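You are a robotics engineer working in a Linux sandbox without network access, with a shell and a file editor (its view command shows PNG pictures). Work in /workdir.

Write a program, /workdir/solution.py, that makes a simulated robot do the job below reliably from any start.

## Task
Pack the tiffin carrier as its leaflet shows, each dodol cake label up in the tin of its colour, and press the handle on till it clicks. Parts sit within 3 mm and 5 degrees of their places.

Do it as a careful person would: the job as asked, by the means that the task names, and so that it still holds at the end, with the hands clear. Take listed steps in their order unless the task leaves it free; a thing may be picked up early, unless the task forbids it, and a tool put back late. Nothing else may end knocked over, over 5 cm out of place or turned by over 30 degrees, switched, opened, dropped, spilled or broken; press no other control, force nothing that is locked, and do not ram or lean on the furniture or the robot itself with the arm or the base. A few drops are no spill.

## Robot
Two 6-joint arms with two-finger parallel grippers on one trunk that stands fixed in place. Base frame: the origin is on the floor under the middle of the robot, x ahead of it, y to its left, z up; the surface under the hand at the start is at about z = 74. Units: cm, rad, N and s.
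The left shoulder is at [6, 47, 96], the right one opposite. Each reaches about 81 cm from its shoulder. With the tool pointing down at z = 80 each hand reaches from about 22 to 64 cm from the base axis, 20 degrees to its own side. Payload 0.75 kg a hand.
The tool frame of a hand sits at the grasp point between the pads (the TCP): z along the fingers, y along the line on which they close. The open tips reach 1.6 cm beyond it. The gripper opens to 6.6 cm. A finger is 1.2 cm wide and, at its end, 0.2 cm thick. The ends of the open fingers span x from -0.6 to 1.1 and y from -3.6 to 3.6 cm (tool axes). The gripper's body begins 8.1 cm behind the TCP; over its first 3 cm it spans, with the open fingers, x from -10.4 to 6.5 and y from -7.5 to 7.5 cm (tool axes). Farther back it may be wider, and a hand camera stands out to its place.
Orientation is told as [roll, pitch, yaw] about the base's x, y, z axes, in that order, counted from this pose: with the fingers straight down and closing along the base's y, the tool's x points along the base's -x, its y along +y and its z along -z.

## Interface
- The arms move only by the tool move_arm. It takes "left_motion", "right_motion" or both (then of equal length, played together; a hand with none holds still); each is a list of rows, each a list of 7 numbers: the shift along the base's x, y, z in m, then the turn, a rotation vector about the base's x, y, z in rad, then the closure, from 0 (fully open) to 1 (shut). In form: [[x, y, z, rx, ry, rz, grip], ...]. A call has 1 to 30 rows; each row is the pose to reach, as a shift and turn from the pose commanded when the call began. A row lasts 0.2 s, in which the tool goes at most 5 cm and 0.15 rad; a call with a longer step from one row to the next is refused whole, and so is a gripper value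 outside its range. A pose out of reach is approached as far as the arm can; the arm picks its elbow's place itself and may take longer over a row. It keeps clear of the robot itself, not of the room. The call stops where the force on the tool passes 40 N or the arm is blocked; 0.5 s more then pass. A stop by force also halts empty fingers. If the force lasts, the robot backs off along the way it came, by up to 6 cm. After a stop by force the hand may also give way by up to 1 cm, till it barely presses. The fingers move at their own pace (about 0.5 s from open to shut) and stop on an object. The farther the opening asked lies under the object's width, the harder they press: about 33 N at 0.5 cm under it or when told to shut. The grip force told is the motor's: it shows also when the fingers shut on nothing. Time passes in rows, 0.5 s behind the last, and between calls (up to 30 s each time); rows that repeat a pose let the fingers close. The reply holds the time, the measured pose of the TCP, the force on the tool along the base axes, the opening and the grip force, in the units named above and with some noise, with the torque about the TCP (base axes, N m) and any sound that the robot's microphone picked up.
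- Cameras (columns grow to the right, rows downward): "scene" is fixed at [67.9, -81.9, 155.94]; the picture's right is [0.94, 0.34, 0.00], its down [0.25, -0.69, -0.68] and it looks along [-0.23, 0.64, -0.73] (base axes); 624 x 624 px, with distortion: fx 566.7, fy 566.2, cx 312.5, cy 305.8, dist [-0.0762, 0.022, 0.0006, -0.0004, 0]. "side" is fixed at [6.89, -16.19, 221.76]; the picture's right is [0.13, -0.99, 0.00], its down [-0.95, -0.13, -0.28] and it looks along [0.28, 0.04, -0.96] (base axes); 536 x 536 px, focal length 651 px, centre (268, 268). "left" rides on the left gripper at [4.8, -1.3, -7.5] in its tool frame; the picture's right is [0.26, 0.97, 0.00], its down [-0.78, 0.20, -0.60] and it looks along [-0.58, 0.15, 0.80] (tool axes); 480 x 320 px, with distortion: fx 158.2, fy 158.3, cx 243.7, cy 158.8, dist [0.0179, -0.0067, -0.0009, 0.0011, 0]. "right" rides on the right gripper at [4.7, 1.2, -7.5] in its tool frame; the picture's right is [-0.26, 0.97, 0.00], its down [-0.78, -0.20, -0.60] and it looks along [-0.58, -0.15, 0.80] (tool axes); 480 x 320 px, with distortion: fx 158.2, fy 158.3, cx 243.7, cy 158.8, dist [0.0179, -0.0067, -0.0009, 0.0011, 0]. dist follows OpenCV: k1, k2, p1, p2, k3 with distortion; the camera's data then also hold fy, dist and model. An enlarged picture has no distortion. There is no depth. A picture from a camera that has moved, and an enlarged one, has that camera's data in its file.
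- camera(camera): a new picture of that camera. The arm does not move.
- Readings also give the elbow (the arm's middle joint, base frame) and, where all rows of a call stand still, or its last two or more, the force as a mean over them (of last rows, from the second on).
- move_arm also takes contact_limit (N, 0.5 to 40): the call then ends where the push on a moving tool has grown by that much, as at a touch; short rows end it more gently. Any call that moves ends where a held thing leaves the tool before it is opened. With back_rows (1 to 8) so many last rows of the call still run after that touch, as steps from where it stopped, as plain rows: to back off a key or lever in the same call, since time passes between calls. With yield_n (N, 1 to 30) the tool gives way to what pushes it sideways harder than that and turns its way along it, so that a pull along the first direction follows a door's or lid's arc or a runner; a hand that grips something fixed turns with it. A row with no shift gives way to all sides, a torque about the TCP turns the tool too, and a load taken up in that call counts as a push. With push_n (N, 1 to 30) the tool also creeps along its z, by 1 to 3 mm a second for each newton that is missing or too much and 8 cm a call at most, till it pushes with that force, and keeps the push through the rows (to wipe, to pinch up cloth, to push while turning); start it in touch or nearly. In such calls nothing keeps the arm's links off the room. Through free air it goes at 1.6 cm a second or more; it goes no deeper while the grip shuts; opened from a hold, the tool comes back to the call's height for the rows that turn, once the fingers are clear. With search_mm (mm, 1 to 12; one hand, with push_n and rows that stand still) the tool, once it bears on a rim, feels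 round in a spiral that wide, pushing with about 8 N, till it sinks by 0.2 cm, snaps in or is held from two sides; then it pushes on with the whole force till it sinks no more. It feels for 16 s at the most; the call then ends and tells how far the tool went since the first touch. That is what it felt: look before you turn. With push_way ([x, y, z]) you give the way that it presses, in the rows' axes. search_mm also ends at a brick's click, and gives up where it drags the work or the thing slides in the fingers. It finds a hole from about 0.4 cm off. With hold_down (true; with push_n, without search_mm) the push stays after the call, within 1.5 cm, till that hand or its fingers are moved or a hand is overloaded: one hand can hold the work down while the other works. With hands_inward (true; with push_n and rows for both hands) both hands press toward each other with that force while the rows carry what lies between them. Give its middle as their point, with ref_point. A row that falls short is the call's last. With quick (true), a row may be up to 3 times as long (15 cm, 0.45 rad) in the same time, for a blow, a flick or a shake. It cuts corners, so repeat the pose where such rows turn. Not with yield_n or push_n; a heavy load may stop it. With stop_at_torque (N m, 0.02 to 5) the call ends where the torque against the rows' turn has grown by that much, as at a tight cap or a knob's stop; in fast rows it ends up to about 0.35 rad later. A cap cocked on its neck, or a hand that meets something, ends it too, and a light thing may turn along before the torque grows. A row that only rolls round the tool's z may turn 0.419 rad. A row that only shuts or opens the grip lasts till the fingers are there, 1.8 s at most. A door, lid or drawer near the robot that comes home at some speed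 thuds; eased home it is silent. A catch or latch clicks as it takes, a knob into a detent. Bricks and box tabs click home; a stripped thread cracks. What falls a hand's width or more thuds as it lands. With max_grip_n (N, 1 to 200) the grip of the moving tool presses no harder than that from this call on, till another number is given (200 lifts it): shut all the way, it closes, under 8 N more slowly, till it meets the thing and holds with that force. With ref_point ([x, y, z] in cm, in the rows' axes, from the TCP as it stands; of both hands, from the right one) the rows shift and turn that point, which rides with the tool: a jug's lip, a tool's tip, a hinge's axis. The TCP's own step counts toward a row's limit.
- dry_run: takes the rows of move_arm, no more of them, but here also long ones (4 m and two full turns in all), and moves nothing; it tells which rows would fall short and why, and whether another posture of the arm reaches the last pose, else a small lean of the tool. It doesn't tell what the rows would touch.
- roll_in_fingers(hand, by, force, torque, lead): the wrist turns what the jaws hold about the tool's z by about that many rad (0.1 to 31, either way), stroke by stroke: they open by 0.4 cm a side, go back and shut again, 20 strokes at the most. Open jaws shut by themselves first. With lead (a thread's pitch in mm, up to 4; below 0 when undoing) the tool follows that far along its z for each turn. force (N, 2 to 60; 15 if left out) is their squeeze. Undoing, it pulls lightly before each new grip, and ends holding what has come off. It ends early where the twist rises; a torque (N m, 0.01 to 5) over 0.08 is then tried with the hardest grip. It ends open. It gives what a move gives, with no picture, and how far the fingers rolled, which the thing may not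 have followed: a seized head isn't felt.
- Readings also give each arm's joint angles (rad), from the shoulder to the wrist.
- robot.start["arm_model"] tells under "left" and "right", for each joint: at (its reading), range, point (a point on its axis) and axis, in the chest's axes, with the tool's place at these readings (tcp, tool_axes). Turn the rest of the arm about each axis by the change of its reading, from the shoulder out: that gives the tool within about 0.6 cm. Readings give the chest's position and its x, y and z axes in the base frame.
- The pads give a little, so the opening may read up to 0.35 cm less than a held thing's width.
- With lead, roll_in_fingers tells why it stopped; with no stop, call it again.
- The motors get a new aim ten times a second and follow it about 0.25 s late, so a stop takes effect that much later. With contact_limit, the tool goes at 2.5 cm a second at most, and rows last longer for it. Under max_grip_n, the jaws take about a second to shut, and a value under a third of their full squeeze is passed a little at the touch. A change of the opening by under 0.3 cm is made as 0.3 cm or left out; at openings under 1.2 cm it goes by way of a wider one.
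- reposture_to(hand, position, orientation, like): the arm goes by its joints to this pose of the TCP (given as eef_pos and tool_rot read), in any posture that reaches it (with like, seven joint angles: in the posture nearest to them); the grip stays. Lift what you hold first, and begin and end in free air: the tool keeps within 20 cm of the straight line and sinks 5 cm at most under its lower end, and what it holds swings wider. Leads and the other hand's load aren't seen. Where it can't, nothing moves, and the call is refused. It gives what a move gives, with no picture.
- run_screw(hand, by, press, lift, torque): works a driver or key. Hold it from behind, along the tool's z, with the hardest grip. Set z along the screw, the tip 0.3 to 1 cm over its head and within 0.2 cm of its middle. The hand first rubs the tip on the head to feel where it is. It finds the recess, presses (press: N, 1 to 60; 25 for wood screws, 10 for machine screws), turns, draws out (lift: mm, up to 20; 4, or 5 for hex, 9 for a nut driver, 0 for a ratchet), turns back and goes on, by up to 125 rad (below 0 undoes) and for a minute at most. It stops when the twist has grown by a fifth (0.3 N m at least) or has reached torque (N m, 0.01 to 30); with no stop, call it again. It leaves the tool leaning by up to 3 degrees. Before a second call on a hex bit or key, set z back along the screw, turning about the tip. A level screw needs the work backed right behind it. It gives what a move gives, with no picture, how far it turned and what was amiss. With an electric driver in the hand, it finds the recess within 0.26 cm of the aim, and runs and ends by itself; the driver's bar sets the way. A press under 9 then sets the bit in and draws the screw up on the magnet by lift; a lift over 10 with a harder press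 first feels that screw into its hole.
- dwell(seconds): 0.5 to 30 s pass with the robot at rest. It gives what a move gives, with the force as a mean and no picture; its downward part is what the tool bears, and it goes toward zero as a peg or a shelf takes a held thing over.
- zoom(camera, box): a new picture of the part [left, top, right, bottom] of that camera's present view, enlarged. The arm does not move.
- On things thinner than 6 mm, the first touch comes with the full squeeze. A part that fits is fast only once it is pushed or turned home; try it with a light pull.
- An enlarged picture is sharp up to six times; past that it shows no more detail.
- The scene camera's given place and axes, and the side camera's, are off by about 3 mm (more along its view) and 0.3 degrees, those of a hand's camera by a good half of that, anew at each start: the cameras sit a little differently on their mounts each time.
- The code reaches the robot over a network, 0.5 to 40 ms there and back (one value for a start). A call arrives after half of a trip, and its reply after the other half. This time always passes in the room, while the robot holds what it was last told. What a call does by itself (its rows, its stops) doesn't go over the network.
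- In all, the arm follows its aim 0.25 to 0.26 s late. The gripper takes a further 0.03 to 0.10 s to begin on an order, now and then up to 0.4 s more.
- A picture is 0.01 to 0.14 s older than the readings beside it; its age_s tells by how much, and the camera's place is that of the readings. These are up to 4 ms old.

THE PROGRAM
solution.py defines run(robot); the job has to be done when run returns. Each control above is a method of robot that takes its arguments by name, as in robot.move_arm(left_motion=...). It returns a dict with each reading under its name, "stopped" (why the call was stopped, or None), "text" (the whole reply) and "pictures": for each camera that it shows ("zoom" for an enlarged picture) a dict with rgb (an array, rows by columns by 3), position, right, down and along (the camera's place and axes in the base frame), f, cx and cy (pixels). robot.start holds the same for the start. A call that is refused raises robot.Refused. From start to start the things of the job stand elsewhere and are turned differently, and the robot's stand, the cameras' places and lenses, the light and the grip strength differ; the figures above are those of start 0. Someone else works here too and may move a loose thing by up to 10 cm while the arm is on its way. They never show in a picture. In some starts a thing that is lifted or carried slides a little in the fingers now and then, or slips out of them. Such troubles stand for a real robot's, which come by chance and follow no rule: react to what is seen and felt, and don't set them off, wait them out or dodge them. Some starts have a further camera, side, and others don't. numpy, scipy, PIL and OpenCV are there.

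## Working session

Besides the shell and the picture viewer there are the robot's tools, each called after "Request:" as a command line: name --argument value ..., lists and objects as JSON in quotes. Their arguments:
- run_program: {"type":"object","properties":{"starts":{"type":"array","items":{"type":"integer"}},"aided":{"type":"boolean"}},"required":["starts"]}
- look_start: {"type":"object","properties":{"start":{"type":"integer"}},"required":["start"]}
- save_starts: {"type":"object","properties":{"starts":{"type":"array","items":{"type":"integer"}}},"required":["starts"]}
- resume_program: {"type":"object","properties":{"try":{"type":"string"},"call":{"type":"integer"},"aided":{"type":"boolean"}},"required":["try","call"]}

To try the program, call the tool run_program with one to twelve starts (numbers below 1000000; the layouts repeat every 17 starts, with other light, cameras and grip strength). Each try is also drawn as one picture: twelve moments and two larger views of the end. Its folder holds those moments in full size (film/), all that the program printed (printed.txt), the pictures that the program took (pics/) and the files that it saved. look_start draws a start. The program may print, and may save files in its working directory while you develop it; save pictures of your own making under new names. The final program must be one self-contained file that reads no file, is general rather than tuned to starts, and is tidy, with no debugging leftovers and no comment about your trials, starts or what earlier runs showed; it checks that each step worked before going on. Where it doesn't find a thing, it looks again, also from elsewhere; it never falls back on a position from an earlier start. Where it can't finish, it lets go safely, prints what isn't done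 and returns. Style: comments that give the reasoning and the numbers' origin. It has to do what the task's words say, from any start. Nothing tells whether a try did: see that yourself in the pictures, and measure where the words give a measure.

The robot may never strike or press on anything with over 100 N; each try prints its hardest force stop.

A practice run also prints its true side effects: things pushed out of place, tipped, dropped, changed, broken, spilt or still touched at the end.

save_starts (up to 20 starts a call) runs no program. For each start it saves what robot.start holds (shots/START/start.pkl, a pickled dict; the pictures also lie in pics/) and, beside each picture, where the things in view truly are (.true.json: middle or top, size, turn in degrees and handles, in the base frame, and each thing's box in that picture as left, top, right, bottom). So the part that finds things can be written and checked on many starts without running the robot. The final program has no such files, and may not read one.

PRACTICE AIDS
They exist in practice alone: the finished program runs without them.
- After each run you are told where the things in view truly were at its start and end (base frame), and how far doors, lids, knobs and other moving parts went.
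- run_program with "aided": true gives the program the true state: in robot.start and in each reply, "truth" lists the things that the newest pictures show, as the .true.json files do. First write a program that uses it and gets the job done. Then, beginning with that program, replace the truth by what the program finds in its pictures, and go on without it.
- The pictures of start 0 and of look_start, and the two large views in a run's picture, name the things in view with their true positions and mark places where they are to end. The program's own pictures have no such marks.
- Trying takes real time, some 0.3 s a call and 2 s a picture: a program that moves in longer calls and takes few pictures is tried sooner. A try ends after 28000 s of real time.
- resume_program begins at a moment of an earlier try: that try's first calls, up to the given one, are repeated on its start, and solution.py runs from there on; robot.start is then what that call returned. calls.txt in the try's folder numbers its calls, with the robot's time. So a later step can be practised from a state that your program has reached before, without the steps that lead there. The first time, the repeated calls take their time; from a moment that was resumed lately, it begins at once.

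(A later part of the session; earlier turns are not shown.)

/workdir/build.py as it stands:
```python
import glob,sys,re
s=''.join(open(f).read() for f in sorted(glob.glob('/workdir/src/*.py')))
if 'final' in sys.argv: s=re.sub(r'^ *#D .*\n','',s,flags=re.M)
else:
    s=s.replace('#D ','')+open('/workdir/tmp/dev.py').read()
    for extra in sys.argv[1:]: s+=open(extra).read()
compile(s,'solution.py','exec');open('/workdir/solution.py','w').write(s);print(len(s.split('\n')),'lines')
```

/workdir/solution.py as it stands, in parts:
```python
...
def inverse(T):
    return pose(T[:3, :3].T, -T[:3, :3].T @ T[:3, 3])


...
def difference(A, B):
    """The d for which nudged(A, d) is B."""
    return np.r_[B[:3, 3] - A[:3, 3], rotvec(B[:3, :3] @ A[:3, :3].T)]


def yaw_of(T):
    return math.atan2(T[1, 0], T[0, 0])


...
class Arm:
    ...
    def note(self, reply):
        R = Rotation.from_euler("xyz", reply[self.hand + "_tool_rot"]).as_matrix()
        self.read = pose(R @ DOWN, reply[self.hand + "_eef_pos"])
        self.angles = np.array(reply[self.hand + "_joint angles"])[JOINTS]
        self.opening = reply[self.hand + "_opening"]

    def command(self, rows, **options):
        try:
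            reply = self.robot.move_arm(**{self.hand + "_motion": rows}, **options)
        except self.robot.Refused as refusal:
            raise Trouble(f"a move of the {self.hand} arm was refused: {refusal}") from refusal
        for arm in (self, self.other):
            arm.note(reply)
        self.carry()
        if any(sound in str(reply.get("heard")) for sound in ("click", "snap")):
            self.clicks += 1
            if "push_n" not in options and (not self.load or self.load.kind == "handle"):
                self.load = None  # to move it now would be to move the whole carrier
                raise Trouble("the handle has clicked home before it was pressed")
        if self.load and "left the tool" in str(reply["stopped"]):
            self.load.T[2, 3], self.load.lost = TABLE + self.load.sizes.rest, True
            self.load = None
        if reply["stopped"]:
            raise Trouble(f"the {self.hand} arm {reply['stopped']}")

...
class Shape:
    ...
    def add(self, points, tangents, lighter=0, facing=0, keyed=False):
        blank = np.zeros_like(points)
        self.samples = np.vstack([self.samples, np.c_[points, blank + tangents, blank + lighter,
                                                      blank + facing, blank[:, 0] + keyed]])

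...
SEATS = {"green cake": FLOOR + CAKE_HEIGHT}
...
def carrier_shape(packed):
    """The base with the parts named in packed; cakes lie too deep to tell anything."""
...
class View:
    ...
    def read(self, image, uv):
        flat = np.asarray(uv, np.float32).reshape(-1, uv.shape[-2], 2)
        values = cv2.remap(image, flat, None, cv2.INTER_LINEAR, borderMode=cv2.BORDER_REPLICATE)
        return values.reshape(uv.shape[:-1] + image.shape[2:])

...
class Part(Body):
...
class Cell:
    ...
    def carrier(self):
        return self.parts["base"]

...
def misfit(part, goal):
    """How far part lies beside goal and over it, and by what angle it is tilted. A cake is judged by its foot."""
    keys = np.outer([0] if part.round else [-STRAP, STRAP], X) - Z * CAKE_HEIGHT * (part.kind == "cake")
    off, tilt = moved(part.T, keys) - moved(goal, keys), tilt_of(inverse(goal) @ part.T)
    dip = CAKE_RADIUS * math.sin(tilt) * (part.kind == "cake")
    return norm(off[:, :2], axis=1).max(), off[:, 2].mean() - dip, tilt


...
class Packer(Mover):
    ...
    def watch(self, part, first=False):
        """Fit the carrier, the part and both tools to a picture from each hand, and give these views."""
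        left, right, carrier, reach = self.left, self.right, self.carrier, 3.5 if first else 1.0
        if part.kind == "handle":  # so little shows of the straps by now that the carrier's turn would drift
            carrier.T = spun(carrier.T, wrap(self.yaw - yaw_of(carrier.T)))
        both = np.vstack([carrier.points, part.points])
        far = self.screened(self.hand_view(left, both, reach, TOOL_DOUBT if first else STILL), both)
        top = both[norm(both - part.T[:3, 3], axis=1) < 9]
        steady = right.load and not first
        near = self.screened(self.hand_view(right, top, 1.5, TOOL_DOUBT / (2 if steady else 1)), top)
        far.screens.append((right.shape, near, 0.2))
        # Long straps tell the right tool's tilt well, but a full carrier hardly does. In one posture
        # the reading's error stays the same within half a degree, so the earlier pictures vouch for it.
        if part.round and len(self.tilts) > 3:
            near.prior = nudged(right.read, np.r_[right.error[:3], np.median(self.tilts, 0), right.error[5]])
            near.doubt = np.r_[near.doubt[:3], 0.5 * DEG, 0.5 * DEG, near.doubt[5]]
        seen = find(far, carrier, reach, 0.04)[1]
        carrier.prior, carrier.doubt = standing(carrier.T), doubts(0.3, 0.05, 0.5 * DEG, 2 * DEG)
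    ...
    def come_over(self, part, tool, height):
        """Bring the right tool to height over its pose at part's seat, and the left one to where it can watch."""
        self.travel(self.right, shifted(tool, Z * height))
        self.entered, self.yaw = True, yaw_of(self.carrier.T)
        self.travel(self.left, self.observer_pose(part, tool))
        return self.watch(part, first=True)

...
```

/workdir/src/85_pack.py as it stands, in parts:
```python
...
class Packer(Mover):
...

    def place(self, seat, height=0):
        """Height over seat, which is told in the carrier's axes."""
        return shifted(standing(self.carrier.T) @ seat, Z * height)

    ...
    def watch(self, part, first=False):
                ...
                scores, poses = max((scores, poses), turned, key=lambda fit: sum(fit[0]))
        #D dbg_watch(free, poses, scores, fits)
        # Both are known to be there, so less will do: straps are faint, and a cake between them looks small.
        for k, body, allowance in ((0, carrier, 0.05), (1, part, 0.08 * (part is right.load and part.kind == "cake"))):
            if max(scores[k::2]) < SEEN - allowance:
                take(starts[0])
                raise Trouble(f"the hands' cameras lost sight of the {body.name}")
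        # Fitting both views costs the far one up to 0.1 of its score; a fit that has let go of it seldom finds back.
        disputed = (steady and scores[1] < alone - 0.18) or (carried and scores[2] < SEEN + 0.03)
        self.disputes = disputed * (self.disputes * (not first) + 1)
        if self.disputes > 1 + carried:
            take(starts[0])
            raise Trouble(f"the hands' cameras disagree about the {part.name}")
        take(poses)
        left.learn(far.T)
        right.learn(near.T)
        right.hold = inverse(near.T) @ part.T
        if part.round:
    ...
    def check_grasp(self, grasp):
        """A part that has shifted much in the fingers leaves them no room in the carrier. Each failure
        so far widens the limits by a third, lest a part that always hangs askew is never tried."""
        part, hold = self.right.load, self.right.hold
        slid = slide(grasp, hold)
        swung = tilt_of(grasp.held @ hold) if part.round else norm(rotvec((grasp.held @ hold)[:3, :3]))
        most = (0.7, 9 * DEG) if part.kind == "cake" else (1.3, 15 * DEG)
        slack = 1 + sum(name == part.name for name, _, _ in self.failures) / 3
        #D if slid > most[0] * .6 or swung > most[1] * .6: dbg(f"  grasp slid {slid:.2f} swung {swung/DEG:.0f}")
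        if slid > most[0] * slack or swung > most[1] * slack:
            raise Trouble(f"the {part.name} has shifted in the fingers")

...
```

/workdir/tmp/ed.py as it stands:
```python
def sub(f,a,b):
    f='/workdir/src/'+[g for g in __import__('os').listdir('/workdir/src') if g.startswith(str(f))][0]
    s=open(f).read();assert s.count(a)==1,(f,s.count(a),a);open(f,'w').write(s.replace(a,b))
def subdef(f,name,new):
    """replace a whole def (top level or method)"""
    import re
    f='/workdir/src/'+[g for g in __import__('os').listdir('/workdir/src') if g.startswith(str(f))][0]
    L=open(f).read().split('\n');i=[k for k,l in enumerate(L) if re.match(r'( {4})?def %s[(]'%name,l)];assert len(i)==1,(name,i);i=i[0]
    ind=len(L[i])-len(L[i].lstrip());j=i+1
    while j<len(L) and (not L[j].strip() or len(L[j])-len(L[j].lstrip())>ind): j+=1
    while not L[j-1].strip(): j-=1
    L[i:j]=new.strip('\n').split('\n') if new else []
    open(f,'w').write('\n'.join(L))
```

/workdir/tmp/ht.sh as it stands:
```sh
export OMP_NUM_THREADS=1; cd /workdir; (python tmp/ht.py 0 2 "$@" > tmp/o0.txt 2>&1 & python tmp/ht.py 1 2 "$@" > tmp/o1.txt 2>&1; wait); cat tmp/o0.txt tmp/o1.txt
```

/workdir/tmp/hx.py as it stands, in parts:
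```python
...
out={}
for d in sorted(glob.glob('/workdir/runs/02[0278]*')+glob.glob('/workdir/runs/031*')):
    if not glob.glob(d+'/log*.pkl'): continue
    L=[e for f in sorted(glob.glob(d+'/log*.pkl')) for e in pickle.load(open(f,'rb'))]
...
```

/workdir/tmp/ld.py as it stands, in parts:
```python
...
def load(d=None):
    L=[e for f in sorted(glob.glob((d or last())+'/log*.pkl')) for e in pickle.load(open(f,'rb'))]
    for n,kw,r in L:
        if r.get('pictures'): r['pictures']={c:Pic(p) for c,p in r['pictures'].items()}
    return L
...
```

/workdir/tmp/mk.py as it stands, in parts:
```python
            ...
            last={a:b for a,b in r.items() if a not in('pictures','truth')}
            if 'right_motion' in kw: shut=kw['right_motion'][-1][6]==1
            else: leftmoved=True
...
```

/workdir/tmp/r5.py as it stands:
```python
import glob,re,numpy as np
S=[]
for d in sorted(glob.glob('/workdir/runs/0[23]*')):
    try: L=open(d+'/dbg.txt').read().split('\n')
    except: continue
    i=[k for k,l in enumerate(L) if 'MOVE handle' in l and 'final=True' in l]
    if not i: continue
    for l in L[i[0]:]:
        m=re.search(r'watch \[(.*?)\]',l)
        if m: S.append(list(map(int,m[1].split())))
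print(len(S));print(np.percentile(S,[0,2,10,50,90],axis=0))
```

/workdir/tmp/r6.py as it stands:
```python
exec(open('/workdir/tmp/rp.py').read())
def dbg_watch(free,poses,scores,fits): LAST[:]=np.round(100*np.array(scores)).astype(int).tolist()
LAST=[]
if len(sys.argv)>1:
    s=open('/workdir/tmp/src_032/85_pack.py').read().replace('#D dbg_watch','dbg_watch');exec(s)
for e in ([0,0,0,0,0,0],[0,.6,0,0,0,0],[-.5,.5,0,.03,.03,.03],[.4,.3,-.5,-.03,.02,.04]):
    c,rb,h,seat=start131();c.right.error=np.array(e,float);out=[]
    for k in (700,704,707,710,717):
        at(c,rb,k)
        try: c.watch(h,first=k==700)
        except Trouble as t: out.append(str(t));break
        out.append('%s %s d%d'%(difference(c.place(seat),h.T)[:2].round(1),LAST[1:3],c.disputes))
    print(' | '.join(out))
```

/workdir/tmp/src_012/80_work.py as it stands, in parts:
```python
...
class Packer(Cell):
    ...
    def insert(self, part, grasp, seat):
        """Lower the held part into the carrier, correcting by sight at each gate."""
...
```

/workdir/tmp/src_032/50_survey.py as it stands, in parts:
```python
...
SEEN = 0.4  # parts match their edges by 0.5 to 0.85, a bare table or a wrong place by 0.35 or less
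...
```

```bash
cd /workdir && export SEED=100 N=4; echo new; bash tmp/ht.sh 0.8
```

```text
new
start6001 0.32 0.13[58 38 69 54] 0.06 0.03
start7002 BAD0.66[60 39 64 62] 0.16 0.13 0.11
start7009 BAD0.50[57 45 55 49] 0.40 0.26
good 58 mean 0.138 6s
start7008 BAD0.57[56 48 57 59] BAD0.56[55 48 55 58] BAD0.57[55 48 56 56] 0.38
start7010 0.41[53 39 76 60] 0.22[52 39 77 59] 0.21
start7014 0.19[55 35 60 43] 0.17 0.32 0.27[57 39 60 52]
start9011 BAD0.86[58 32 62 46] 0.45[58 38 65 53] 0.34 0.30
start9013 BAD0.71[58 51 58 53] BAD0.65[58 48 76 48] 0.49 BAD0.50[58 51 65 48]
good 55 mean 0.185 6s
```

```bash
cd /workdir && cat >> tmp/r5.py <<'E'
S=np.array(S);print(np.sort(S[:,1]+S[:,2])[:14])
E
python tmp/r5.py | tail -1; cat > tmp/e1.py <<'E'
from ed import *
sub(85,'''        disputed = (steady and scores[1] < alone - 0.18) or (carried and scores[2] < SEEN + 0.03)
''','''        disputed = steady and scores[1] < alone - 0.18
        # What each hand sees of the far thing scores 0.4 or more on average, and under 0.3 with the handle
        # 2 cm off. The limit comes down with each failure, lest poor light keep it from being tried at all.
        disputed |= carried and np.mean(scores[1:3]) < 0.37 - 0.02 * self.failed(part)
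''')
sub(85,'''slack = 1 + sum(name == part.name for name, _, _ in self.failures) / 3''','''slack = 1 + self.failed(part) / 3''')
sub(85,'''    def place(self, seat, height=0):''','''    def failed(self, part):
        """How many moves of part have led to trouble."""
        return sum(name == part.name for name, _, _ in self.failures)

    def place(self, seat, height=0):''')
E
cd tmp && python e1.py && cd .. && diff tmp/src_032/85_pack.py src/85_pack.py; python tmp/r6.py
```

```text
[76 82 86 86 87 88 88 89 92 92 93 94 94 95]
7a8
> LEVEL_DOUBT = doubts(1.3, 0.9, 3 * DEG, 3 * DEG)  # of a tool that is turned level, unlike in any earlier picture
84a86,89
>     def failed(self, part):
>         """How many moves of part have led to trouble."""
>         return sum(name == part.name for name, _, _ in self.failures)
> 
161a167,172
>         # Only the right hand's close view tells how far the handle is along the left hand's line of sight.
>         # The level tool may be 2 cm from where it is expected, so till that view fits, it is sought widely.
>         carried = part is right.load and part.kind == "handle"
>         astray = carried and (first or self.disputes > 0)
>         if astray:
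>             near.doubt = LEVEL_DOUBT
164c175
<         part.prior, part.doubt = part.T, part.doubts(0.6, 4 * DEG)
---
>         part.prior, part.doubt = part.T, part.doubts(near.doubt[0] if astray else 0.6, 4 * DEG)
184a196,198
>         if astray:
>             tool = locate(near, carrier, LEVEL_DOUBT)
>             guesses.append((tool, tool @ inverse(guesses[0][0]) @ guesses[0][1]))
205,206c219,224
<         self.disputes = self.disputes + 1 if steady and scores[1] < alone - 0.18 else 0
<         if self.disputes > 1:
---
>         disputed = steady and scores[1] < alone - 0.18
>         # What each hand sees of the far thing scores 0.4 or more on average, and under 0.3 with the handle
>         # 2 cm off. The limit comes down with each failure, lest poor light keep it from being tried at all.
>         disputed |= carried and np.mean(scores[1:3]) < 0.37 - 0.02 * self.failed(part)
>         self.disputes = disputed * (self.disputes * (not first) + 1)
>         if self.disputes > 1 + carried:
257c275
<         slack = 1 + sum(name == part.name for name, _, _ in self.failures) / 3
---
>         slack = 1 + self.failed(part) / 3
291a310,311
>             elif part.kind == "handle" and self.disputes:  # beside the straps, it would sink just as far and fall off
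>                 tries += 1
[ 0.7 -1.5] [53, 51] d0 | [ 0.6 -2.3] [51, 57] d0 | [ 0.8 -2.1] [52, 59] d0 | [ 0.9 -1.9] [46, 43] d0 | [ 0.6 -2.3] [50, 47] d0
[ 0.7 -1.4] [53, 48] d0 | [ 0.6 -2.3] [52, 58] d0 | [ 0.8 -2. ] [53, 62] d0 | [ 0.9 -1.6] [46, 48] d0 | [ 0.6 -2. ] [50, 47] d0
[-0.2 -1.1] [22, 36] d1 | [ 0.6 -2.3] [51, 56] d0 | [ 0.7 -2.1] [52, 59] d0 | [ 0.8 -1.9] [46, 46] d0 | [ 0.5 -2.3] [50, 47] d0
   turns -5 2 0.01
[ 0.5 -1. ] [36, 42] d0 | [ 0.4 -1.9] [33, 46] d0 | [ 0.6 -1.7] [34, 45] d0 | [ 0.8 -1.6] [29, 30] d1 | [ 0.5 -2. ] [36, 30] d2
```

```bash
cd /workdir && export SEED=300 N=3; bash tmp/ht.sh 2.3
```

```text
start6001 BAD0.56[57 40 68 56] 0.06[58 37 70 53] 0.03
start7002 BAD0.71[60 37 65 63] 0.09 0.06
start86007 BAD0.61[58 53 54 55] 0.50 0.31
good 48 mean 0.158 6s
start6003 0.46[60 36 61 52] BAD0.53[59 43 61 53] BAD0.57[59 42 61 53]
start7014 BAD1.00[55 36 59 45] BAD0.84[57 41 59 41] TROUBLE [56 39 56 40]
start31010 0.41 0.41 BAD0.56[56 40 53 48]
start97003 0.32[59 33 52 49] 0.32 0.14
start9011 0.33[59 32 45 50] 0.16[58 38 62 50] 0.10
start9013 BAD0.64[56 47 58 51] BAD0.85[58 49 76 49] 0.40
good 43 mean 0.202 6s
```

```bash
cd /workdir && cat > tmp/e1.py <<'E'
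from ed import *
sub(85,'''        # What each hand sees of the far thing scores 0.4 or more on average, and under 0.3 with the handle
        # 2 cm off. The limit comes down with each failure, lest poor light keep it from being tried at all.
''','''        # The handle in the far view and the carrier in the near one average 0.38 or more where the fit is right,
        # and under 0.3 where it is 2 cm off. Each failure lowers the limit, lest poor light rule out any try.
''')
sub(85,'''        self.disputes = disputed * (self.disputes * (not first) + 1)
''','''        self.disputes = self.disputes + 1 if disputed else 0
''')
sub(85,'''        self.entered, self.yaw = True, yaw_of(self.carrier.T)
''','''        self.entered, self.yaw, self.disputes = True, yaw_of(self.carrier.T), 0
''')
sub(85,'''            elif part.kind == "handle" and self.disputes:  # beside the straps, it would sink just as far and fall off
''','''            elif part.kind == "handle" and self.disputes:  # wholly beside the straps, it would seem to go on as well
''')
E
cd tmp && python e1.py && cd .. && python tmp/r6.py | cut -c1-150 && python build.py final && python tmp/tidy.py; awk 'length>120' solution.py | wc -l; diff tmp/solution_032.py solution.py | grep -c '^[<>]'; rm -rf tmp/src_034; cp -r src tmp/src_034; cp solution.py tmp/solution_034.py
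```

```text
[ 0.7 -1.5] [53, 51] d0 | [ 0.6 -2.3] [51, 57] d0 | [ 0.8 -2.1] [52, 59] d0 | [ 0.9 -1.9] [46, 43] d0 | [ 0.6 -2.3] [50, 47] d0
[ 0.7 -1.4] [53, 48] d0 | [ 0.6 -2.3] [52, 58] d0 | [ 0.8 -2. ] [53, 62] d0 | [ 0.9 -1.6] [46, 48] d0 | [ 0.6 -2. ] [50, 47] d0
[-0.2 -1.1] [22, 36] d1 | [ 0.6 -2.3] [51, 56] d0 | [ 0.7 -2.1] [52, 59] d0 | [ 0.8 -1.9] [46, 46] d0 | [ 0.5 -2.3] [50, 47] d0
   turns -5 2 0.01
[ 0.5 -1. ] [36, 42] d0 | [ 0.4 -1.9] [33, 46] d0 | [ 0.6 -1.7] [34, 45] d0 | [ 0.8 -1.6] [29, 30] d1 | [ 0.5 -2. ] [36, 30] d2
2495 lines
unused run
? 704 # Fixed draws from a normal distribution, to spread trial poses over a doubt.
? 934 def seek(view, body, doubt, reach, trials=60):
? 938 of many trial poses are fitted, and then poses close to the best of these.
? 942 poses, fits = [nudged(guess, d * doubt) for d in DRAWS[:trials]], []
? 950 poses, reach = [nudged(best[1], 0.4 * d * doubt) for d in DRAWS[:1 + trials // 2]], min(reach, 0.8)
? 955 def locate(view, body, doubt, trials=200):
? 958 From a few centimetres off, a shift changes the outline too much for scan, so each trial pose is fitted.
? 962 for d in DRAWS[:trials]:
? 2480 def run(robot):
0
45
```

Request:
run_program --starts '[131014,136019,137020,138021,139022,140023,141024,142025]'

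```text
start 131014: the program crashed; ended at 397 s after 213 calls; force stops 0; side effects: none; picture: runs/035_start131014/film.png
truly, at the start (base frame, cm): green tiffin tin middle [42.4, -4.3, 83.9], turned -90.0 degrees; green dodol cake middle [48.1, -14.7, 75.3], turned -1.0 degrees; yellow tiffin tin middle [47.3, 36.1, 77.0], turned 107.0 degrees; yellow dodol cake middle [67.2, -30.9, 75.3], turned 28.0 degrees; red tiffin tin middle [31.7, 23.6, 77.0], turned -128.0 degrees; red dodol cake middle [29.2, -42.4, 76.1], turned 15.0 degrees; purple tiffin tin middle [53.5, 13.0, 76.8], turned 0.0 degrees; purple dodol cake middle [28.3, 4.3, 75.3], turned -118.0 degrees; tiffin lid middle [43.8, -40.4, 76.2], turned -147.0 degrees; tiffin handle middle [59.1, -7.6, 75.0], turned 87.0 degrees; tiffin tin board middle [40.1, 26.5, 74.4], turned -86.0 degrees; tiffin cake board middle [42.0, -31.5, 74.4], turned -90.0 degrees
truly, at the end (base frame, cm): green tiffin tin middle [44.0, -25.4, 84.7], turned 3.0 degrees; green dodol cake middle [44.2, -25.5, 76.5], turned -125.0 degrees; yellow tiffin tin middle [47.2, 36.1, 77.0], turned 106.0 degrees; yellow dodol cake middle [31.8, -31.6, 76.1], turned 87.0 degrees; red tiffin tin middle [31.7, 23.6, 77.0], turned -128.0 degrees; red dodol cake middle [29.2, -42.4, 76.1], turned 15.0 degrees; purple tiffin tin middle [53.5, 13.0, 76.8], turned 0.0 degrees; purple dodol cake middle [28.3, 4.3, 75.3], turned -118.0 degrees; tiffin lid middle [43.8, -40.4, 76.2], turned -147.0 degrees; tiffin handle middle [40.2, 12.7, 75.6], turned 59.0 degrees; tiffin cake board middle [42.0, -31.5, 74.4], turned -90.0 degrees; tiffin leaflet middle [75.0, -0.7, 87.3], turned -94.0 degrees
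Setback: the right arm stopped in row 6 (right hand): the held thing left the tool; the commanded pose is now the measured one.
Traceback (most recent call last):
  File "solution.py", line 2486, in run
    packer.step(troubled)
    ~~~~~~~~~~~^^^^^^^^^^
  File "solution.py", line 2454, in step
    self.pack(part, move.grasp, move.goal)
    ~~~~~~~~~^^^^^^^^^^^^^^^^^^^^^^^^^^^^^
  File "solution.py", line 2398, in pack
    self.lower(part, grasp, seat)
    ~~~~~~~~~~^^^^^^^^^^^^^^^^^^^
  File "solution.py", line 2329, in lower
    self.watch(part)
    ~~~~~~~~~~^^^^^^
  File "solution.py", line 2206, in watch
    disputed |= carried and np.mean(scores[1:3]) < 0.37 - 0.02 * self.failed(part)
TypeError: unsupported operand type(s) for |=: 'NoneType' and 'bool'

start 136019: the program crashed; ended at 239 s after 129 calls; force stops 0; side effects: none; picture: runs/035_start136019/film.png
truly, at the start (base frame, cm): green tiffin tin middle [55.6, -7.6, 83.9], turned -77.0 degrees; green dodol cake middle [39.0, -52.8, 75.8], turned 112.0 degrees; yellow tiffin tin middle [56.5, 32.1, 77.0], turned -90.0 degrees; yellow dodol cake middle [54.2, -19.3, 75.3], turned -12.0 degrees; red tiffin tin middle [40.8, 28.9, 77.0], turned 87.0 degrees; red dodol cake middle [62.8, -35.8, 76.1], turned 15.0 degrees; purple tiffin tin middle [40.6, 2.3, 76.2], turned -11.0 degrees; purple dodol cake middle [40.1, -40.8, 76.1], turned 96.0 degrees; tiffin lid middle [52.1, -52.0, 76.0], turned -167.0 degrees; tiffin handle middle [42.4, -15.6, 75.0], turned -87.0 degrees; tiffin tin board middle [53.0, 24.1, 74.4], turned -90.0 degrees
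truly, at the end (base frame, cm): green tiffin tin middle [54.6, -34.2, 84.7], turned -166.0 degrees; green dodol cake middle [54.6, -34.2, 76.5], turned 135.0 degrees; yellow tiffin tin middle [56.5, 32.1, 77.0], turned -90.0 degrees; yellow dodol cake middle [54.2, -19.3, 75.3], turned -12.0 degrees; red tiffin tin middle [40.8, 28.9, 77.0], turned 87.0 degrees; red dodol cake middle [39.4, -30.1, 76.1], turned 30.0 degrees; purple tiffin tin middle [40.6, 2.3, 76.2], turned -11.0 degrees; purple dodol cake middle [40.1, -40.8, 76.1], turned 96.0 degrees; tiffin lid middle [52.1, -52.1, 76.0], turned -167.0 degrees; tiffin handle middle [42.4, -15.6, 75.0], turned -87.0 degrees; tiffin cake board middle [50.6, -37.9, 74.4], turned -86.0 degrees; tiffin leaflet middle [83.4, -5.5, 87.3], turned -87.0 degrees; stirrer pan middle [73.0, -66.5, 77.6], turned -90.0 degrees
Traceback (most recent call last):
  File "solution.py", line 2486, in run
    packer.step(troubled)
    ~~~~~~~~~~~^^^^^^^^^^
  File "solution.py", line 2454, in step
    self.pack(part, move.grasp, move.goal)
    ~~~~~~~~~^^^^^^^^^^^^^^^^^^^^^^^^^^^^^
  File "solution.py", line 2398, in pack
    self.lower(part, grasp, seat)
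    ~~~~~~~~~~^^^^^^^^^^^^^^^^^^^
  File "solution.py", line 2329, in lower
    self.watch(part)
    ~~~~~~~~~~^^^^^^
  File "solution.py", line 2206, in watch
    disputed |= carried and np.mean(scores[1:3]) < 0.37 - 0.02 * self.failed(part)
TypeError: unsupported operand type(s) for |=: 'NoneType' and 'bool'

start 137020: the program crashed; ended at 193 s after 109 calls; force stops 0; side effects: none; picture: runs/035_start137020/film.png
truly, at the start (base frame, cm): green tiffin tin middle [49.0, -6.4, 83.9], turned -102.0 degrees; green dodol cake middle [34.4, -56.9, 75.3], turned -117.0 degrees; yellow tiffin tin middle [58.6, 31.9, 77.0], turned 132.0 degrees; yellow dodol cake middle [34.8, -6.7, 75.3], turned -144.0 degrees; red tiffin tin middle [58.4, 15.0, 77.0], turned 107.0 degrees; red dodol cake middle [30.1, -36.4, 75.8], turned -3.0 degrees; purple tiffin tin middle [38.8, 7.4, 76.8], turned 2.0 degrees; purple dodol cake middle [50.2, -24.6, 76.1], turned -99.0 degrees; tiffin lid middle [45.3, -49.2, 76.0], turned -179.0 degrees; tiffin handle middle [35.4, -18.3, 75.0], turned -2.0 degrees; tiffin tin board middle [44.4, 22.4, 74.4], turned -91.0 degrees
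truly, at the end (base frame, cm): green tiffin tin middle [43.2, -29.9, 84.7], turned -168.0 degrees; green dodol cake middle [43.2, -29.9, 76.5], turned -121.0 degrees; yellow tiffin tin middle [58.6, 31.9, 77.0], turned 132.0 degrees; yellow dodol cake middle [34.8, -6.7, 75.3], turned -144.0 degrees; red tiffin tin middle [58.4, 15.0, 77.0], turned 107.0 degrees; red dodol cake middle [30.1, -36.4, 75.8], turned -3.0 degrees; purple tiffin tin middle [38.8, 7.4, 76.8], turned 2.0 degrees; purple dodol cake middle [57.2, -42.1, 76.1], turned -129.0 degrees; tiffin lid middle [45.3, -49.2, 76.0], turned -179.0 degrees; tiffin handle middle [35.4, -18.3, 75.0], turned -2.0 degrees; tiffin cake board middle [46.5, -35.7, 74.4], turned -92.0 degrees; tiffin tin board middle [44.4, 22.4, 74.4], turned -91.0 degrees; tiffin leaflet middle [81.0, -7.1, 87.3], turned -88.0 degrees
Traceback (most recent call last):
  File "solution.py", line 2486, in run
    packer.step(troubled)
    ~~~~~~~~~~~^^^^^^^^^^
  File "solution.py", line 2454, in step
    self.pack(part, move.grasp, move.goal)
    ~~~~~~~~~^^^^^^^^^^^^^^^^^^^^^^^^^^^^^
  File "solution.py", line 2398, in pack
    self.lower(part, grasp, seat)
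    ~~~~~~~~~~^^^^^^^^^^^^^^^^^^^
  File "solution.py", line 2329, in lower
    self.watch(part)
    ~~~~~~~~~~^^^^^^
  File "solution.py", line 2206, in watch
    disputed |= carried and np.mean(scores[1:3]) < 0.37 - 0.02 * self.failed(part)
TypeError: unsupported operand type(s) for |=: 'NoneType' and 'bool'

start 138021: the program crashed; ended at 237 s after 132 calls; force stops 0; side effects: none; picture: runs/035_start138021/film.png
truly, at the start (base frame, cm): green tiffin tin middle [45.3, -5.1, 83.9], turned -103.0 degrees; green dodol cake middle [28.3, -37.8, 76.0], turned -89.0 degrees; yellow tiffin tin middle [67.4, 26.2, 76.2], turned -18.0 degrees; yellow dodol cake middle [57.4, -0.9, 75.3], turned 104.0 degrees; red tiffin tin middle [32.7, 31.7, 77.0], turned -14.0 degrees; red dodol cake middle [30.4, -4.2, 75.3], turned -177.0 degrees; purple tiffin tin middle [39.2, 16.2, 77.0], turned 150.0 degrees; purple dodol cake middle [31.1, -51.9, 75.9], turned 38.0 degrees; tiffin lid middle [43.5, -44.7, 76.2], turned -89.0 degrees; tiffin handle middle [50.8, -26.0, 75.8], turned 88.0 degrees; tiffin tin board middle [43.6, 23.3, 74.4], turned -89.0 degrees
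truly, at the end (base frame, cm): green tiffin tin middle [48.5, -31.4, 84.7], turned -171.0 degrees; green dodol cake middle [48.5, -31.4, 76.5], turned -66.0 degrees; yellow tiffin tin middle [67.4, 26.2, 76.2], turned -18.0 degrees; yellow dodol cake middle [57.4, -0.9, 75.3], turned 104.0 degrees; red tiffin tin middle [32.7, 31.7, 77.0], turned -14.0 degrees; red dodol cake middle [30.4, -4.2, 75.3], turned -177.0 degrees; purple tiffin tin middle [39.2, 16.2, 77.0], turned 150.0 degrees; purple dodol cake middle [31.1, -52.0, 75.9], turned 38.0 degrees; tiffin lid middle [43.5, -44.8, 76.2], turned -89.0 degrees; tiffin handle middle [33.5, -22.2, 75.0], turned 0.0 degrees; tiffin cake board middle [43.7, -38.1, 74.4], turned -88.0 degrees; tiffin leaflet middle [76.0, -9.0, 87.3], turned -93.0 degrees; stirrer pan middle [63.0, -66.5, 77.6], turned -90.0 degrees
Traceback (most recent call last):
  File "solution.py", line 2486, in run
    packer.step(troubled)
    ~~~~~~~~~~~^^^^^^^^^^
  File "solution.py", line 2454, in step
    self.pack(part, move.grasp, move.goal)
    ~~~~~~~~~^^^^^^^^^^^^^^^^^^^^^^^^^^^^^
  File "solution.py", line 2398, in pack
    self.lower(part, grasp, seat)
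    ~~~~~~~~~~^^^^^^^^^^^^^^^^^^^
  File "solution.py", line 2329, in lower
    self.watch(part)
    ~~~~~~~~~~^^^^^^
  File "solution.py", line 2206, in watch
    disputed |= carried and np.mean(scores[1:3]) < 0.37 - 0.02 * self.failed(part)
TypeError: unsupported operand type(s) for |=: 'NoneType' and 'bool'

start 139022: the program crashed; ended at 199 s after 107 calls; force stops 0; side effects: none; picture: runs/035_start139022/film.png
truly, at the start (base frame, cm): green tiffin tin middle [48.9, 3.6, 83.9], turned -95.0 degrees; green dodol cake middle [72.8, -24.5, 75.3], turned 87.0 degrees; yellow tiffin tin middle [60.8, 37.9, 77.0], turned -34.0 degrees; yellow dodol cake middle [50.1, -16.7, 76.1], turned -43.0 degrees; red tiffin tin middle [40.7, 40.3, 77.0], turned -86.0 degrees; red dodol cake middle [38.0, -25.7, 76.1], turned -95.0 degrees; purple tiffin tin middle [39.1, 19.4, 77.0], turned -153.0 degrees; purple dodol cake middle [32.8, -4.6, 75.3], turned 126.0 degrees; tiffin lid middle [40.8, -41.1, 76.0], turned 104.0 degrees; tiffin handle middle [63.1, -6.2, 75.0], turned 31.0 degrees; tiffin tin board middle [47.0, 30.7, 74.4], turned -96.0 degrees; stirrer pan middle [68.0, -56.5, 77.6], turned -90.0 degrees
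truly, at the end (base frame, cm): green tiffin tin middle [52.9, -30.9, 84.7], turned -138.0 degrees; green dodol cake middle [52.9, -31.0, 76.5], turned 50.0 degrees; yellow tiffin tin middle [60.8, 37.9, 77.0], turned -34.0 degrees; yellow dodol cake middle [50.0, -16.8, 76.1], turned -43.0 degrees; red tiffin tin middle [40.7, 40.3, 77.0], turned -86.0 degrees; red dodol cake middle [37.9, -25.8, 76.1], turned -94.0 degrees; purple tiffin tin middle [39.1, 19.4, 77.0], turned -153.0 degrees; purple dodol cake middle [32.8, -4.6, 75.3], turned 126.0 degrees; tiffin lid middle [40.8, -41.2, 76.0], turned 104.0 degrees; tiffin handle middle [63.1, -6.2, 75.0], turned 31.0 degrees; tiffin cake board middle [45.8, -27.7, 74.4], turned -92.0 degrees; stirrer pan middle [68.0, -56.5, 77.6], turned -90.0 degrees
Traceback (most recent call last):
  File "solution.py", line 2486, in run
    packer.step(troubled)
    ~~~~~~~~~~~^^^^^^^^^^
  File "solution.py", line 2454, in step
    self.pack(part, move.grasp, move.goal)
    ~~~~~~~~~^^^^^^^^^^^^^^^^^^^^^^^^^^^^^
  File "solution.py", line 2398, in pack
    self.lower(part, grasp, seat)
    ~~~~~~~~~~^^^^^^^^^^^^^^^^^^^
  File "solution.py", line 2329, in lower
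    self.watch(part)
    ~~~~~~~~~~^^^^^^
  File "solution.py", line 2206, in watch
    disputed |= carried and np.mean(scores[1:3]) < 0.37 - 0.02 * self.failed(part)
TypeError: unsupported operand type(s) for |=: 'NoneType' and 'bool'

start 140023: the program crashed; ended at 193 s after 112 calls; force stops 0; side effects: none; picture: runs/035_start140023/film.png
truly, at the start (base frame, cm): green tiffin tin middle [47.2, 0.2, 83.9], turned -82.0 degrees; green dodol cake middle [37.9, -38.0, 76.1], turned -122.0 degrees; yellow tiffin tin middle [46.2, 39.3, 77.0], turned 112.0 degrees; yellow dodol cake middle [29.5, -8.4, 75.3], turned -10.0 degrees; red tiffin tin middle [28.3, 28.6, 77.0], turned -101.0 degrees; red dodol cake middle [41.3, -46.7, 76.1], turned -57.0 degrees; purple tiffin tin middle [53.4, 20.7, 77.0], turned 26.0 degrees; purple dodol cake middle [45.5, -23.3, 76.1], turned 7.0 degrees; tiffin lid middle [59.1, -37.3, 76.0], turned -31.0 degrees; tiffin handle middle [55.6, -23.5, 75.7], turned -24.0 degrees; tiffin tin board middle [39.7, 29.0, 74.4], turned -87.0 degrees; tiffin cake board middle [42.2, -34.4, 74.4], turned -84.0 degrees
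truly, at the end (base frame, cm): green tiffin tin middle [42.5, -15.0, 83.9], turned -131.0 degrees; green dodol cake middle [42.6, -14.9, 75.7], turned -130.0 degrees; yellow tiffin tin middle [46.2, 39.3, 77.0], turned 112.0 degrees; yellow dodol cake middle [29.5, -8.4, 75.3], turned -10.0 degrees; red tiffin tin middle [28.3, 28.6, 77.0], turned -101.0 degrees; red dodol cake middle [41.3, -46.7, 76.1], turned -57.0 degrees; purple tiffin tin middle [53.4, 20.7, 77.0], turned 26.0 degrees; purple dodol cake middle [30.5, -27.1, 76.1], turned 18.0 degrees; tiffin lid middle [59.1, -37.3, 76.0], turned -31.0 degrees; tiffin handle middle [55.6, -23.5, 75.7], turned -24.0 degrees; tiffin cake board middle [42.2, -34.4, 74.4], turned -84.0 degrees; tiffin leaflet middle [76.9, -3.3, 87.3], turned -89.0 degrees; tiffin tin board middle [39.7, 29.0, 74.4], turned -87.0 degrees
Traceback (most recent call last):
  File "solution.py", line 2486, in run
    packer.step(troubled)
    ~~~~~~~~~~~^^^^^^^^^^
  File "solution.py", line 2454, in step
    self.pack(part, move.grasp, move.goal)
    ~~~~~~~~~^^^^^^^^^^^^^^^^^^^^^^^^^^^^^
  File "solution.py", line 2398, in pack
    self.lower(part, grasp, seat)
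    ~~~~~~~~~~^^^^^^^^^^^^^^^^^^^
  File "solution.py", line 2329, in lower
    self.watch(part)
    ~~~~~~~~~~^^^^^^
  File "solution.py", line 2206, in watch
    disputed |= carried and np.mean(scores[1:3]) < 0.37 - 0.02 * self.failed(part)
TypeError: unsupported operand type(s) for |=: 'NoneType' and 'bool'

start 141024: the program crashed; ended at 193 s after 104 calls; force stops 0; side effects: none; picture: runs/035_start141024/film.png
truly, at the start (base frame, cm): green tiffin tin middle [49.5, -7.0, 83.9], turned -90.0 degrees; green dodol cake middle [60.3, -44.4, 76.1], turned -128.0 degrees; yellow tiffin tin middle [64.5, 27.5, 77.0], turned 157.0 degrees; yellow dodol cake middle [35.8, -3.4, 75.3], turned -112.0 degrees; red tiffin tin middle [44.8, 26.9, 77.0], turned 11.0 degrees; red dodol cake middle [37.8, -36.0, 76.1], turned -74.0 degrees; purple tiffin tin middle [44.2, 13.3, 77.0], turned -9.0 degrees; purple dodol cake middle [49.8, -25.0, 76.1], turned -105.0 degrees; tiffin lid middle [34.3, -16.0, 75.4], turned -93.0 degrees; tiffin handle middle [61.9, -7.2, 75.0], turned 51.0 degrees; tiffin tin board middle [49.2, 21.9, 74.4], turned -99.0 degrees; tiffin cake board middle [48.8, -36.1, 74.4], turned -90.0 degrees
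truly, at the end (base frame, cm): green tiffin tin middle [53.1, -30.0, 84.7], turned -157.0 degrees; green dodol cake middle [53.1, -30.1, 76.5], turned -142.0 degrees; yellow tiffin tin middle [64.5, 27.5, 77.0], turned 157.0 degrees; yellow dodol cake middle [35.8, -3.4, 75.3], turned -112.0 degrees; red tiffin tin middle [44.8, 26.9, 77.0], turned 11.0 degrees; red dodol cake middle [37.8, -36.0, 76.1], turned -74.0 degrees; purple tiffin tin middle [44.2, 13.3, 77.0], turned -9.0 degrees; purple dodol cake middle [46.8, -44.6, 76.1], turned -135.0 degrees; tiffin lid middle [34.3, -16.0, 75.4], turned -93.0 degrees; tiffin handle middle [61.9, -7.2, 75.0], turned 51.0 degrees; tiffin cake board middle [48.8, -36.1, 74.4], turned -90.0 degrees; tiffin leaflet middle [81.5, -6.1, 87.3], turned -97.0 degrees; tiffin tin board middle [49.2, 21.9, 74.4], turned -99.0 degrees
Traceback (most recent call last):
  File "solution.py", line 2486, in run
    packer.step(troubled)
    ~~~~~~~~~~~^^^^^^^^^^
  File "solution.py", line 2454, in step
    self.pack(part, move.grasp, move.goal)
    ~~~~~~~~~^^^^^^^^^^^^^^^^^^^^^^^^^^^^^
  File "solution.py", line 2398, in pack
    self.lower(part, grasp, seat)
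    ~~~~~~~~~~^^^^^^^^^^^^^^^^^^^
  File "solution.py", line 2329, in lower
    self.watch(part)
    ~~~~~~~~~~^^^^^^
  File "solution.py", line 2206, in watch
    disputed |= carried and np.mean(scores[1:3]) < 0.37 - 0.02 * self.failed(part)
TypeError: unsupported operand type(s) for |=: 'NoneType' and 'bool'

start 142025: the program crashed; ended at 204 s after 122 calls; force stops 0; side effects: none; picture: runs/035_start142025/film.png
truly, at the start (base frame, cm): green tiffin tin middle [44.5, -7.0, 83.9], turned -90.0 degrees; green dodol cake middle [48.6, -28.8, 76.1], turned -107.0 degrees; yellow tiffin tin middle [54.1, 33.5, 77.0], turned -16.0 degrees; yellow dodol cake middle [32.6, -35.5, 76.1], turned 131.0 degrees; red tiffin tin middle [35.0, 32.0, 77.0], turned -86.0 degrees; red dodol cake middle [57.6, -12.8, 75.3], turned -10.0 degrees; purple tiffin tin middle [33.1, 12.1, 77.0], turned -43.0 degrees; purple dodol cake middle [31.4, -14.3, 75.3], turned 148.0 degrees; tiffin lid middle [46.2, -45.4, 76.2], turned 74.0 degrees; tiffin handle middle [60.2, -43.8, 75.4], turned 110.0 degrees; tiffin tin board middle [42.8, 23.3, 74.4], turned -92.0 degrees; tiffin cake board middle [44.7, -38.6, 74.4], turned -96.0 degrees; tiffin leaflet middle [75.4, -7.1, 87.3], turned -85.0 degrees
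truly, at the end (base frame, cm): green tiffin tin middle [45.6, -16.3, 83.9], turned -157.0 degrees; green dodol cake middle [45.6, -16.5, 75.7], turned -136.0 degrees; yellow tiffin tin middle [54.1, 33.5, 77.0], turned -16.0 degrees; yellow dodol cake middle [32.6, -35.5, 76.1], turned 131.0 degrees; red tiffin tin middle [35.0, 32.0, 77.0], turned -86.0 degrees; red dodol cake middle [39.6, -29.5, 76.1], turned -52.0 degrees; purple tiffin tin middle [33.1, 12.1, 77.0], turned -43.0 degrees; purple dodol cake middle [31.4, -14.3, 75.3], turned 148.0 degrees; tiffin lid middle [46.2, -45.4, 76.2], turned 74.0 degrees; tiffin handle middle [60.2, -43.8, 75.4], turned 110.0 degrees; tiffin cake board middle [44.7, -38.6, 74.4], turned -96.0 degrees; tiffin leaflet middle [75.4, -7.1, 87.3], turned -85.0 degrees; tiffin tin board middle [42.8, 23.3, 74.4], turned -92.0 degrees
Traceback (most recent call last):
  File "solution.py", line 2486, in run
    packer.step(troubled)
    ~~~~~~~~~~~^^^^^^^^^^
  File "solution.py", line 2454, in step
    self.pack(part, move.grasp, move.goal)
    ~~~~~~~~~^^^^^^^^^^^^^^^^^^^^^^^^^^^^^
  File "solution.py", line 2398, in pack
    self.lower(part, grasp, seat)
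    ~~~~~~~~~~^^^^^^^^^^^^^^^^^^^
  File "solution.py", line 2329, in lower
    self.watch(part)
    ~~~~~~~~~~^^^^^^
  File "solution.py", line 2206, in watch
    disputed |= carried and np.mean(scores[1:3]) < 0.37 - 0.02 * self.failed(part)
TypeError: unsupported operand type(s) for |=: 'NoneType' and 'bool'
```

```bash
cd /workdir && cat > tmp/e1.py <<'E'
from ed import *
sub(85,'''        steady = right.load and not first
''','''        steady = right.load is not None and not first
''')
sub(85,'''        disputed = steady and scores[1] < alone - 0.18
''','''        let_go = steady and scores[1] < alone - 0.18
''')
sub(85,'''        disputed |= carried and np.mean(scores[1:3]) < 0.37 - 0.02 * self.failed(part)
        self.disputes = self.disputes + 1 if disputed else 0
''','''        poor = carried and np.mean(scores[1:3]) < 0.37 - 0.02 * self.failed(part)
        self.disputes = self.disputes + 1 if let_go or poor else 0
''')
E
cd tmp && python e1.py && cd .. && python build.py final && sed -n '/    def watch/,/    def come_over/p' solution.py | sed -n '1,30p;58,82p'
cat > tmp/wa.py <<'E'
# replay every watch of a logged run through the built solution.py
import sys,glob,pickle;sys.path.insert(0,'/workdir/tmp')
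exec(open('/workdir/solution.py').read())
L=[e for f in sorted(glob.glob('/workdir/runs/'+sys.argv[1]+'/log*.pkl')) for e in pickle.load(open(f,'rb'))]
class RB:
    start=L[0][2]
    def zoom(s,camera,box):
        p=dict(s.q.pop(0)['pictures']['zoom']);p['rgb']=cv2.imdecode(np.frombuffer(p['rgb'],np.uint8),1);return dict(pictures=dict(zoom=p))
rb=RB();c=Packer(rb);seen=set();out=[];name=None
for i,(n,kw,r) in enumerate(L):
    if n=='move_arm':
        for a in c.arms: a.note(r)
        if 'right_motion' in kw: held=kw['right_motion'][-1][6]==1
    if n=='tag' and kw['name']=='watch':
        first=kw['pname']!=name;name=kw['pname'];key=(name.split()[-1],first,held)
        if key in seen: continue
        seen.add(key);c.packed=tuple(SEATS)[:list(SEATS).index(name)]
        base=Part('base',kw['carrier']);base.shape=carrier_shape(c.packed);p=Part(name,kw['part']);c.parts={'base':base,name:p};c.yaw=yaw_of(base.T)
        c.right.error=difference(c.right.read,kw['tool']);c.left.error=difference(c.left.read,kw['far']@inverse(c.left.mount))
        c.right.load,c.right.hold=(p if held else None),inverse(kw['tool'])@kw['part'];rb.q=[e[2] for e in L[i-4:i] if e[0]=='zoom'][-2:]
        c.watch(p,first);out.append('%s first=%d held=%d %.2f d%d'%(*key,misfit(p,base.T@inverse(kw['carrier'])@kw['part'])[0],c.disputes))
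print('; '.join(out))
E
python tmp/wa.py 031_start9008
```

```text
2495 lines
    def watch(self, part, first=False):
        """Fit the carrier, the part and both tools to a picture from each hand, and give these views."""
        left, right, carrier, reach = self.left, self.right, self.carrier, 3.5 if first else 1.0
        if part.kind == "handle":  # so little shows of the straps by now that the carrier's turn would drift
            carrier.T = spun(carrier.T, wrap(self.yaw - yaw_of(carrier.T)))
        both = np.vstack([carrier.points, part.points])
        far = self.screened(self.hand_view(left, both, reach, TOOL_DOUBT if first else STILL), both)
        top = both[norm(both - part.T[:3, 3], axis=1) < 9]
        steady = right.load is not None and not first
        near = self.screened(self.hand_view(right, top, 1.5, TOOL_DOUBT / (2 if steady else 1)), top)
        far.screens.append((right.shape, near, 0.2))
        # Long straps tell the right tool's tilt well, but a full carrier hardly does. In one posture
        # the reading's error stays the same within half a degree, so the earlier pictures vouch for it.
        if part.round and len(self.tilts) > 3:
            near.prior = nudged(right.read, np.r_[right.error[:3], np.median(self.tilts, 0), right.error[5]])
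            near.doubt = np.r_[near.doubt[:3], 0.5 * DEG, 0.5 * DEG, near.doubt[5]]
        # Only the right hand's close view tells how far the handle is along the left hand's line of sight.
        # The level tool may be 2 cm from where it is expected, so till that view fits, it is sought widely.
        carried = part is right.load and part.kind == "handle"
        astray = carried and (first or self.disputes > 0)
        if astray:
            near.doubt = LEVEL_DOUBT
        seen = find(far, carrier, reach, 0.04)[1]
        carrier.prior, carrier.doubt = standing(carrier.T), doubts(0.3, 0.05, 0.5 * DEG, 2 * DEG)
        part.prior, part.doubt = part.T, part.doubts(near.doubt[0] if astray else 0.6, 4 * DEG)
        if part.kind == "cake":  # it hangs within about 2 degrees of level, which is closer than its edges tell
            part.prior, part.doubt = upright(part.T[:3, 3], yaw_of(part.T)), part.doubts(0.6, 1.5 * DEG)
        free = far, near, carrier, part

        def take(poses):
                near.prior, part.prior = about @ near.prior, about @ part.prior
                turned = fitted([far.T, about @ near.T, spun(carrier.T, own), about @ part.T])
                scores, poses = max((scores, poses), turned, key=lambda fit: sum(fit[0]))
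        # Both are known to be there, so less will do: straps are faint, and a cake between them looks small.
        for k, body, allowance in ((0, carrier, 0.05), (1, part, 0.08 * (part is right.load and part.kind == "cake"))):
            if max(scores[k::2]) < SEEN - allowance:
                take(starts[0])
                raise Trouble(f"the hands' cameras lost sight of the {body.name}")
        # Fitting both views costs the far one up to 0.1 of its score; a fit that has let go of it seldom finds back.
        let_go = steady and scores[1] < alone - 0.18
        # The handle in the far view and the carrier in the near one average 0.38 or more where the fit is right,
        # and under 0.3 where it is 2 cm off. Each failure lowers the limit, lest poor light rule out any try.
        poor = carried and np.mean(scores[1:3]) < 0.37 - 0.02 * self.failed(part)
        self.disputes = self.disputes + 1 if let_go or poor else 0
        if self.disputes > 1 + carried:
            take(starts[0])
            raise Trouble(f"the hands' cameras disagree about the {part.name}")
        take(poses)
        left.learn(far.T)
        right.learn(near.T)
        right.hold = inverse(near.T) @ part.T
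        if part.round:
            self.tilts.append(right.error[3:5])
        return far, near

cake first=1 held=1 0.05 d0; cake first=0 held=1 0.02 d0; cake first=0 held=0 0.00 d0; tin first=1 held=1 0.12 d0; tin first=0 held=1 0.03 d0; tin first=0 held=0 0.02 d0; lid first=1 held=1 0.03 d0; lid first=0 held=1 0.01 d0; lid first=0 held=0 0.01 d0; handle first=1 held=1 0.04 d0; handle first=0 held=1 0.03 d0; handle first=0 held=0 0.06 d0
```

```bash
cd /workdir && sed -i 's/let_go = steady/one_sided = steady/; s/if let_go or poor/if one_sided or poor/' src/85_pack.py && grep -c let_go src/85_pack.py; python build.py final && python tmp/wa.py 031_start9009 | cut -c1-400 && awk 'length>120' solution.py | wc -l; rm -rf tmp/src_034; cp -r src tmp/src_036; cp solution.py tmp/solution_036.py; md5sum solution.py
```

```text
0
2495 lines
cake first=1 held=1 0.03 d0; cake first=0 held=1 0.01 d0; cake first=0 held=0 0.00 d0; tin first=1 held=1 0.05 d0; tin first=0 held=1 0.02 d0; tin first=0 held=0 0.00 d0; lid first=1 held=1 0.05 d0; lid first=0 held=1 0.02 d0; lid first=0 held=0 0.01 d0; handle first=1 held=1 0.02 d0; handle first=0 held=1 0.01 d0; handle first=0 held=0 0.01 d0
0
54514076cf7e5928e9f445c84373ae00  solution.py
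```

Request:
run_program --starts '[131014]'

```text
start 131014: the program ran to its end; ended at 1318 s after 774 calls; force stops 0; side effects: none; picture: runs/036_start131014/film.png
truly, at the start (base frame, cm): green tiffin tin middle [42.4, -4.3, 83.9], turned -90.0 degrees; green dodol cake middle [48.1, -14.7, 75.3], turned -1.0 degrees; yellow tiffin tin middle [47.3, 36.1, 77.0], turned 107.0 degrees; yellow dodol cake middle [67.2, -30.9, 75.3], turned 28.0 degrees; red tiffin tin middle [31.7, 23.6, 77.0], turned -128.0 degrees; red dodol cake middle [29.2, -42.4, 76.1], turned 15.0 degrees; purple tiffin tin middle [53.5, 13.0, 76.8], turned 0.0 degrees; purple dodol cake middle [28.3, 4.3, 75.3], turned -118.0 degrees; tiffin lid middle [43.8, -40.4, 76.2], turned -147.0 degrees; tiffin handle middle [59.1, -7.6, 75.0], turned 87.0 degrees; tiffin tin board middle [40.1, 26.5, 74.4], turned -86.0 degrees; tiffin cake board middle [42.0, -31.5, 74.4], turned -90.0 degrees
truly, at the end (base frame, cm): green tiffin tin middle [43.3, -26.5, 84.7], turned -171.0 degrees; green dodol cake middle [43.2, -26.4, 76.5], turned 62.0 degrees; yellow tiffin tin middle [43.2, -26.4, 81.0], turned 9.0 degrees; yellow dodol cake middle [43.3, -26.4, 80.5], turned -115.0 degrees; red tiffin tin middle [43.3, -26.4, 85.0], turned -171.0 degrees; red dodol cake middle [43.3, -26.3, 84.5], turned -10.0 degrees; purple tiffin tin middle [43.2, -26.5, 89.0], turned 9.0 degrees; purple dodol cake middle [43.2, -26.5, 88.5], turned -149.0 degrees; tiffin lid middle [43.2, -26.4, 92.0], turned -134.0 degrees; tiffin handle middle [43.3, -26.5, 95.9], turned 9.0 degrees; tiffin tin board middle [40.1, 26.5, 74.4], turned -86.0 degrees; tiffin cake board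 middle [42.0, -31.5, 74.4], turned -90.0 degrees
Setback: the right arm stopped in row 4 (right hand): the held thing left the tool; the commanded pose is now the measured one.
Packed the green cake.
Packed the yellow tin.
Packed the yellow cake.
Packed the red tin.
Packed the red cake.
Setback: the left arm stopped in row 6 (left hand): the held thing left the tool; the commanded pose is now the measured one.
Setback: the right arm stopped in row 7 (right hand): the held thing left the tool; the commanded pose is now the measured one.
Packed the purple tin.
Packed the purple cake.
Packed the lid.
Packed the handle.
```

```bash
cd /workdir && md5sum solution.py tmp/solution_036.py
```

```text
54514076cf7e5928e9f445c84373ae00  solution.py
54514076cf7e5928e9f445c84373ae00  tmp/solution_036.py
```

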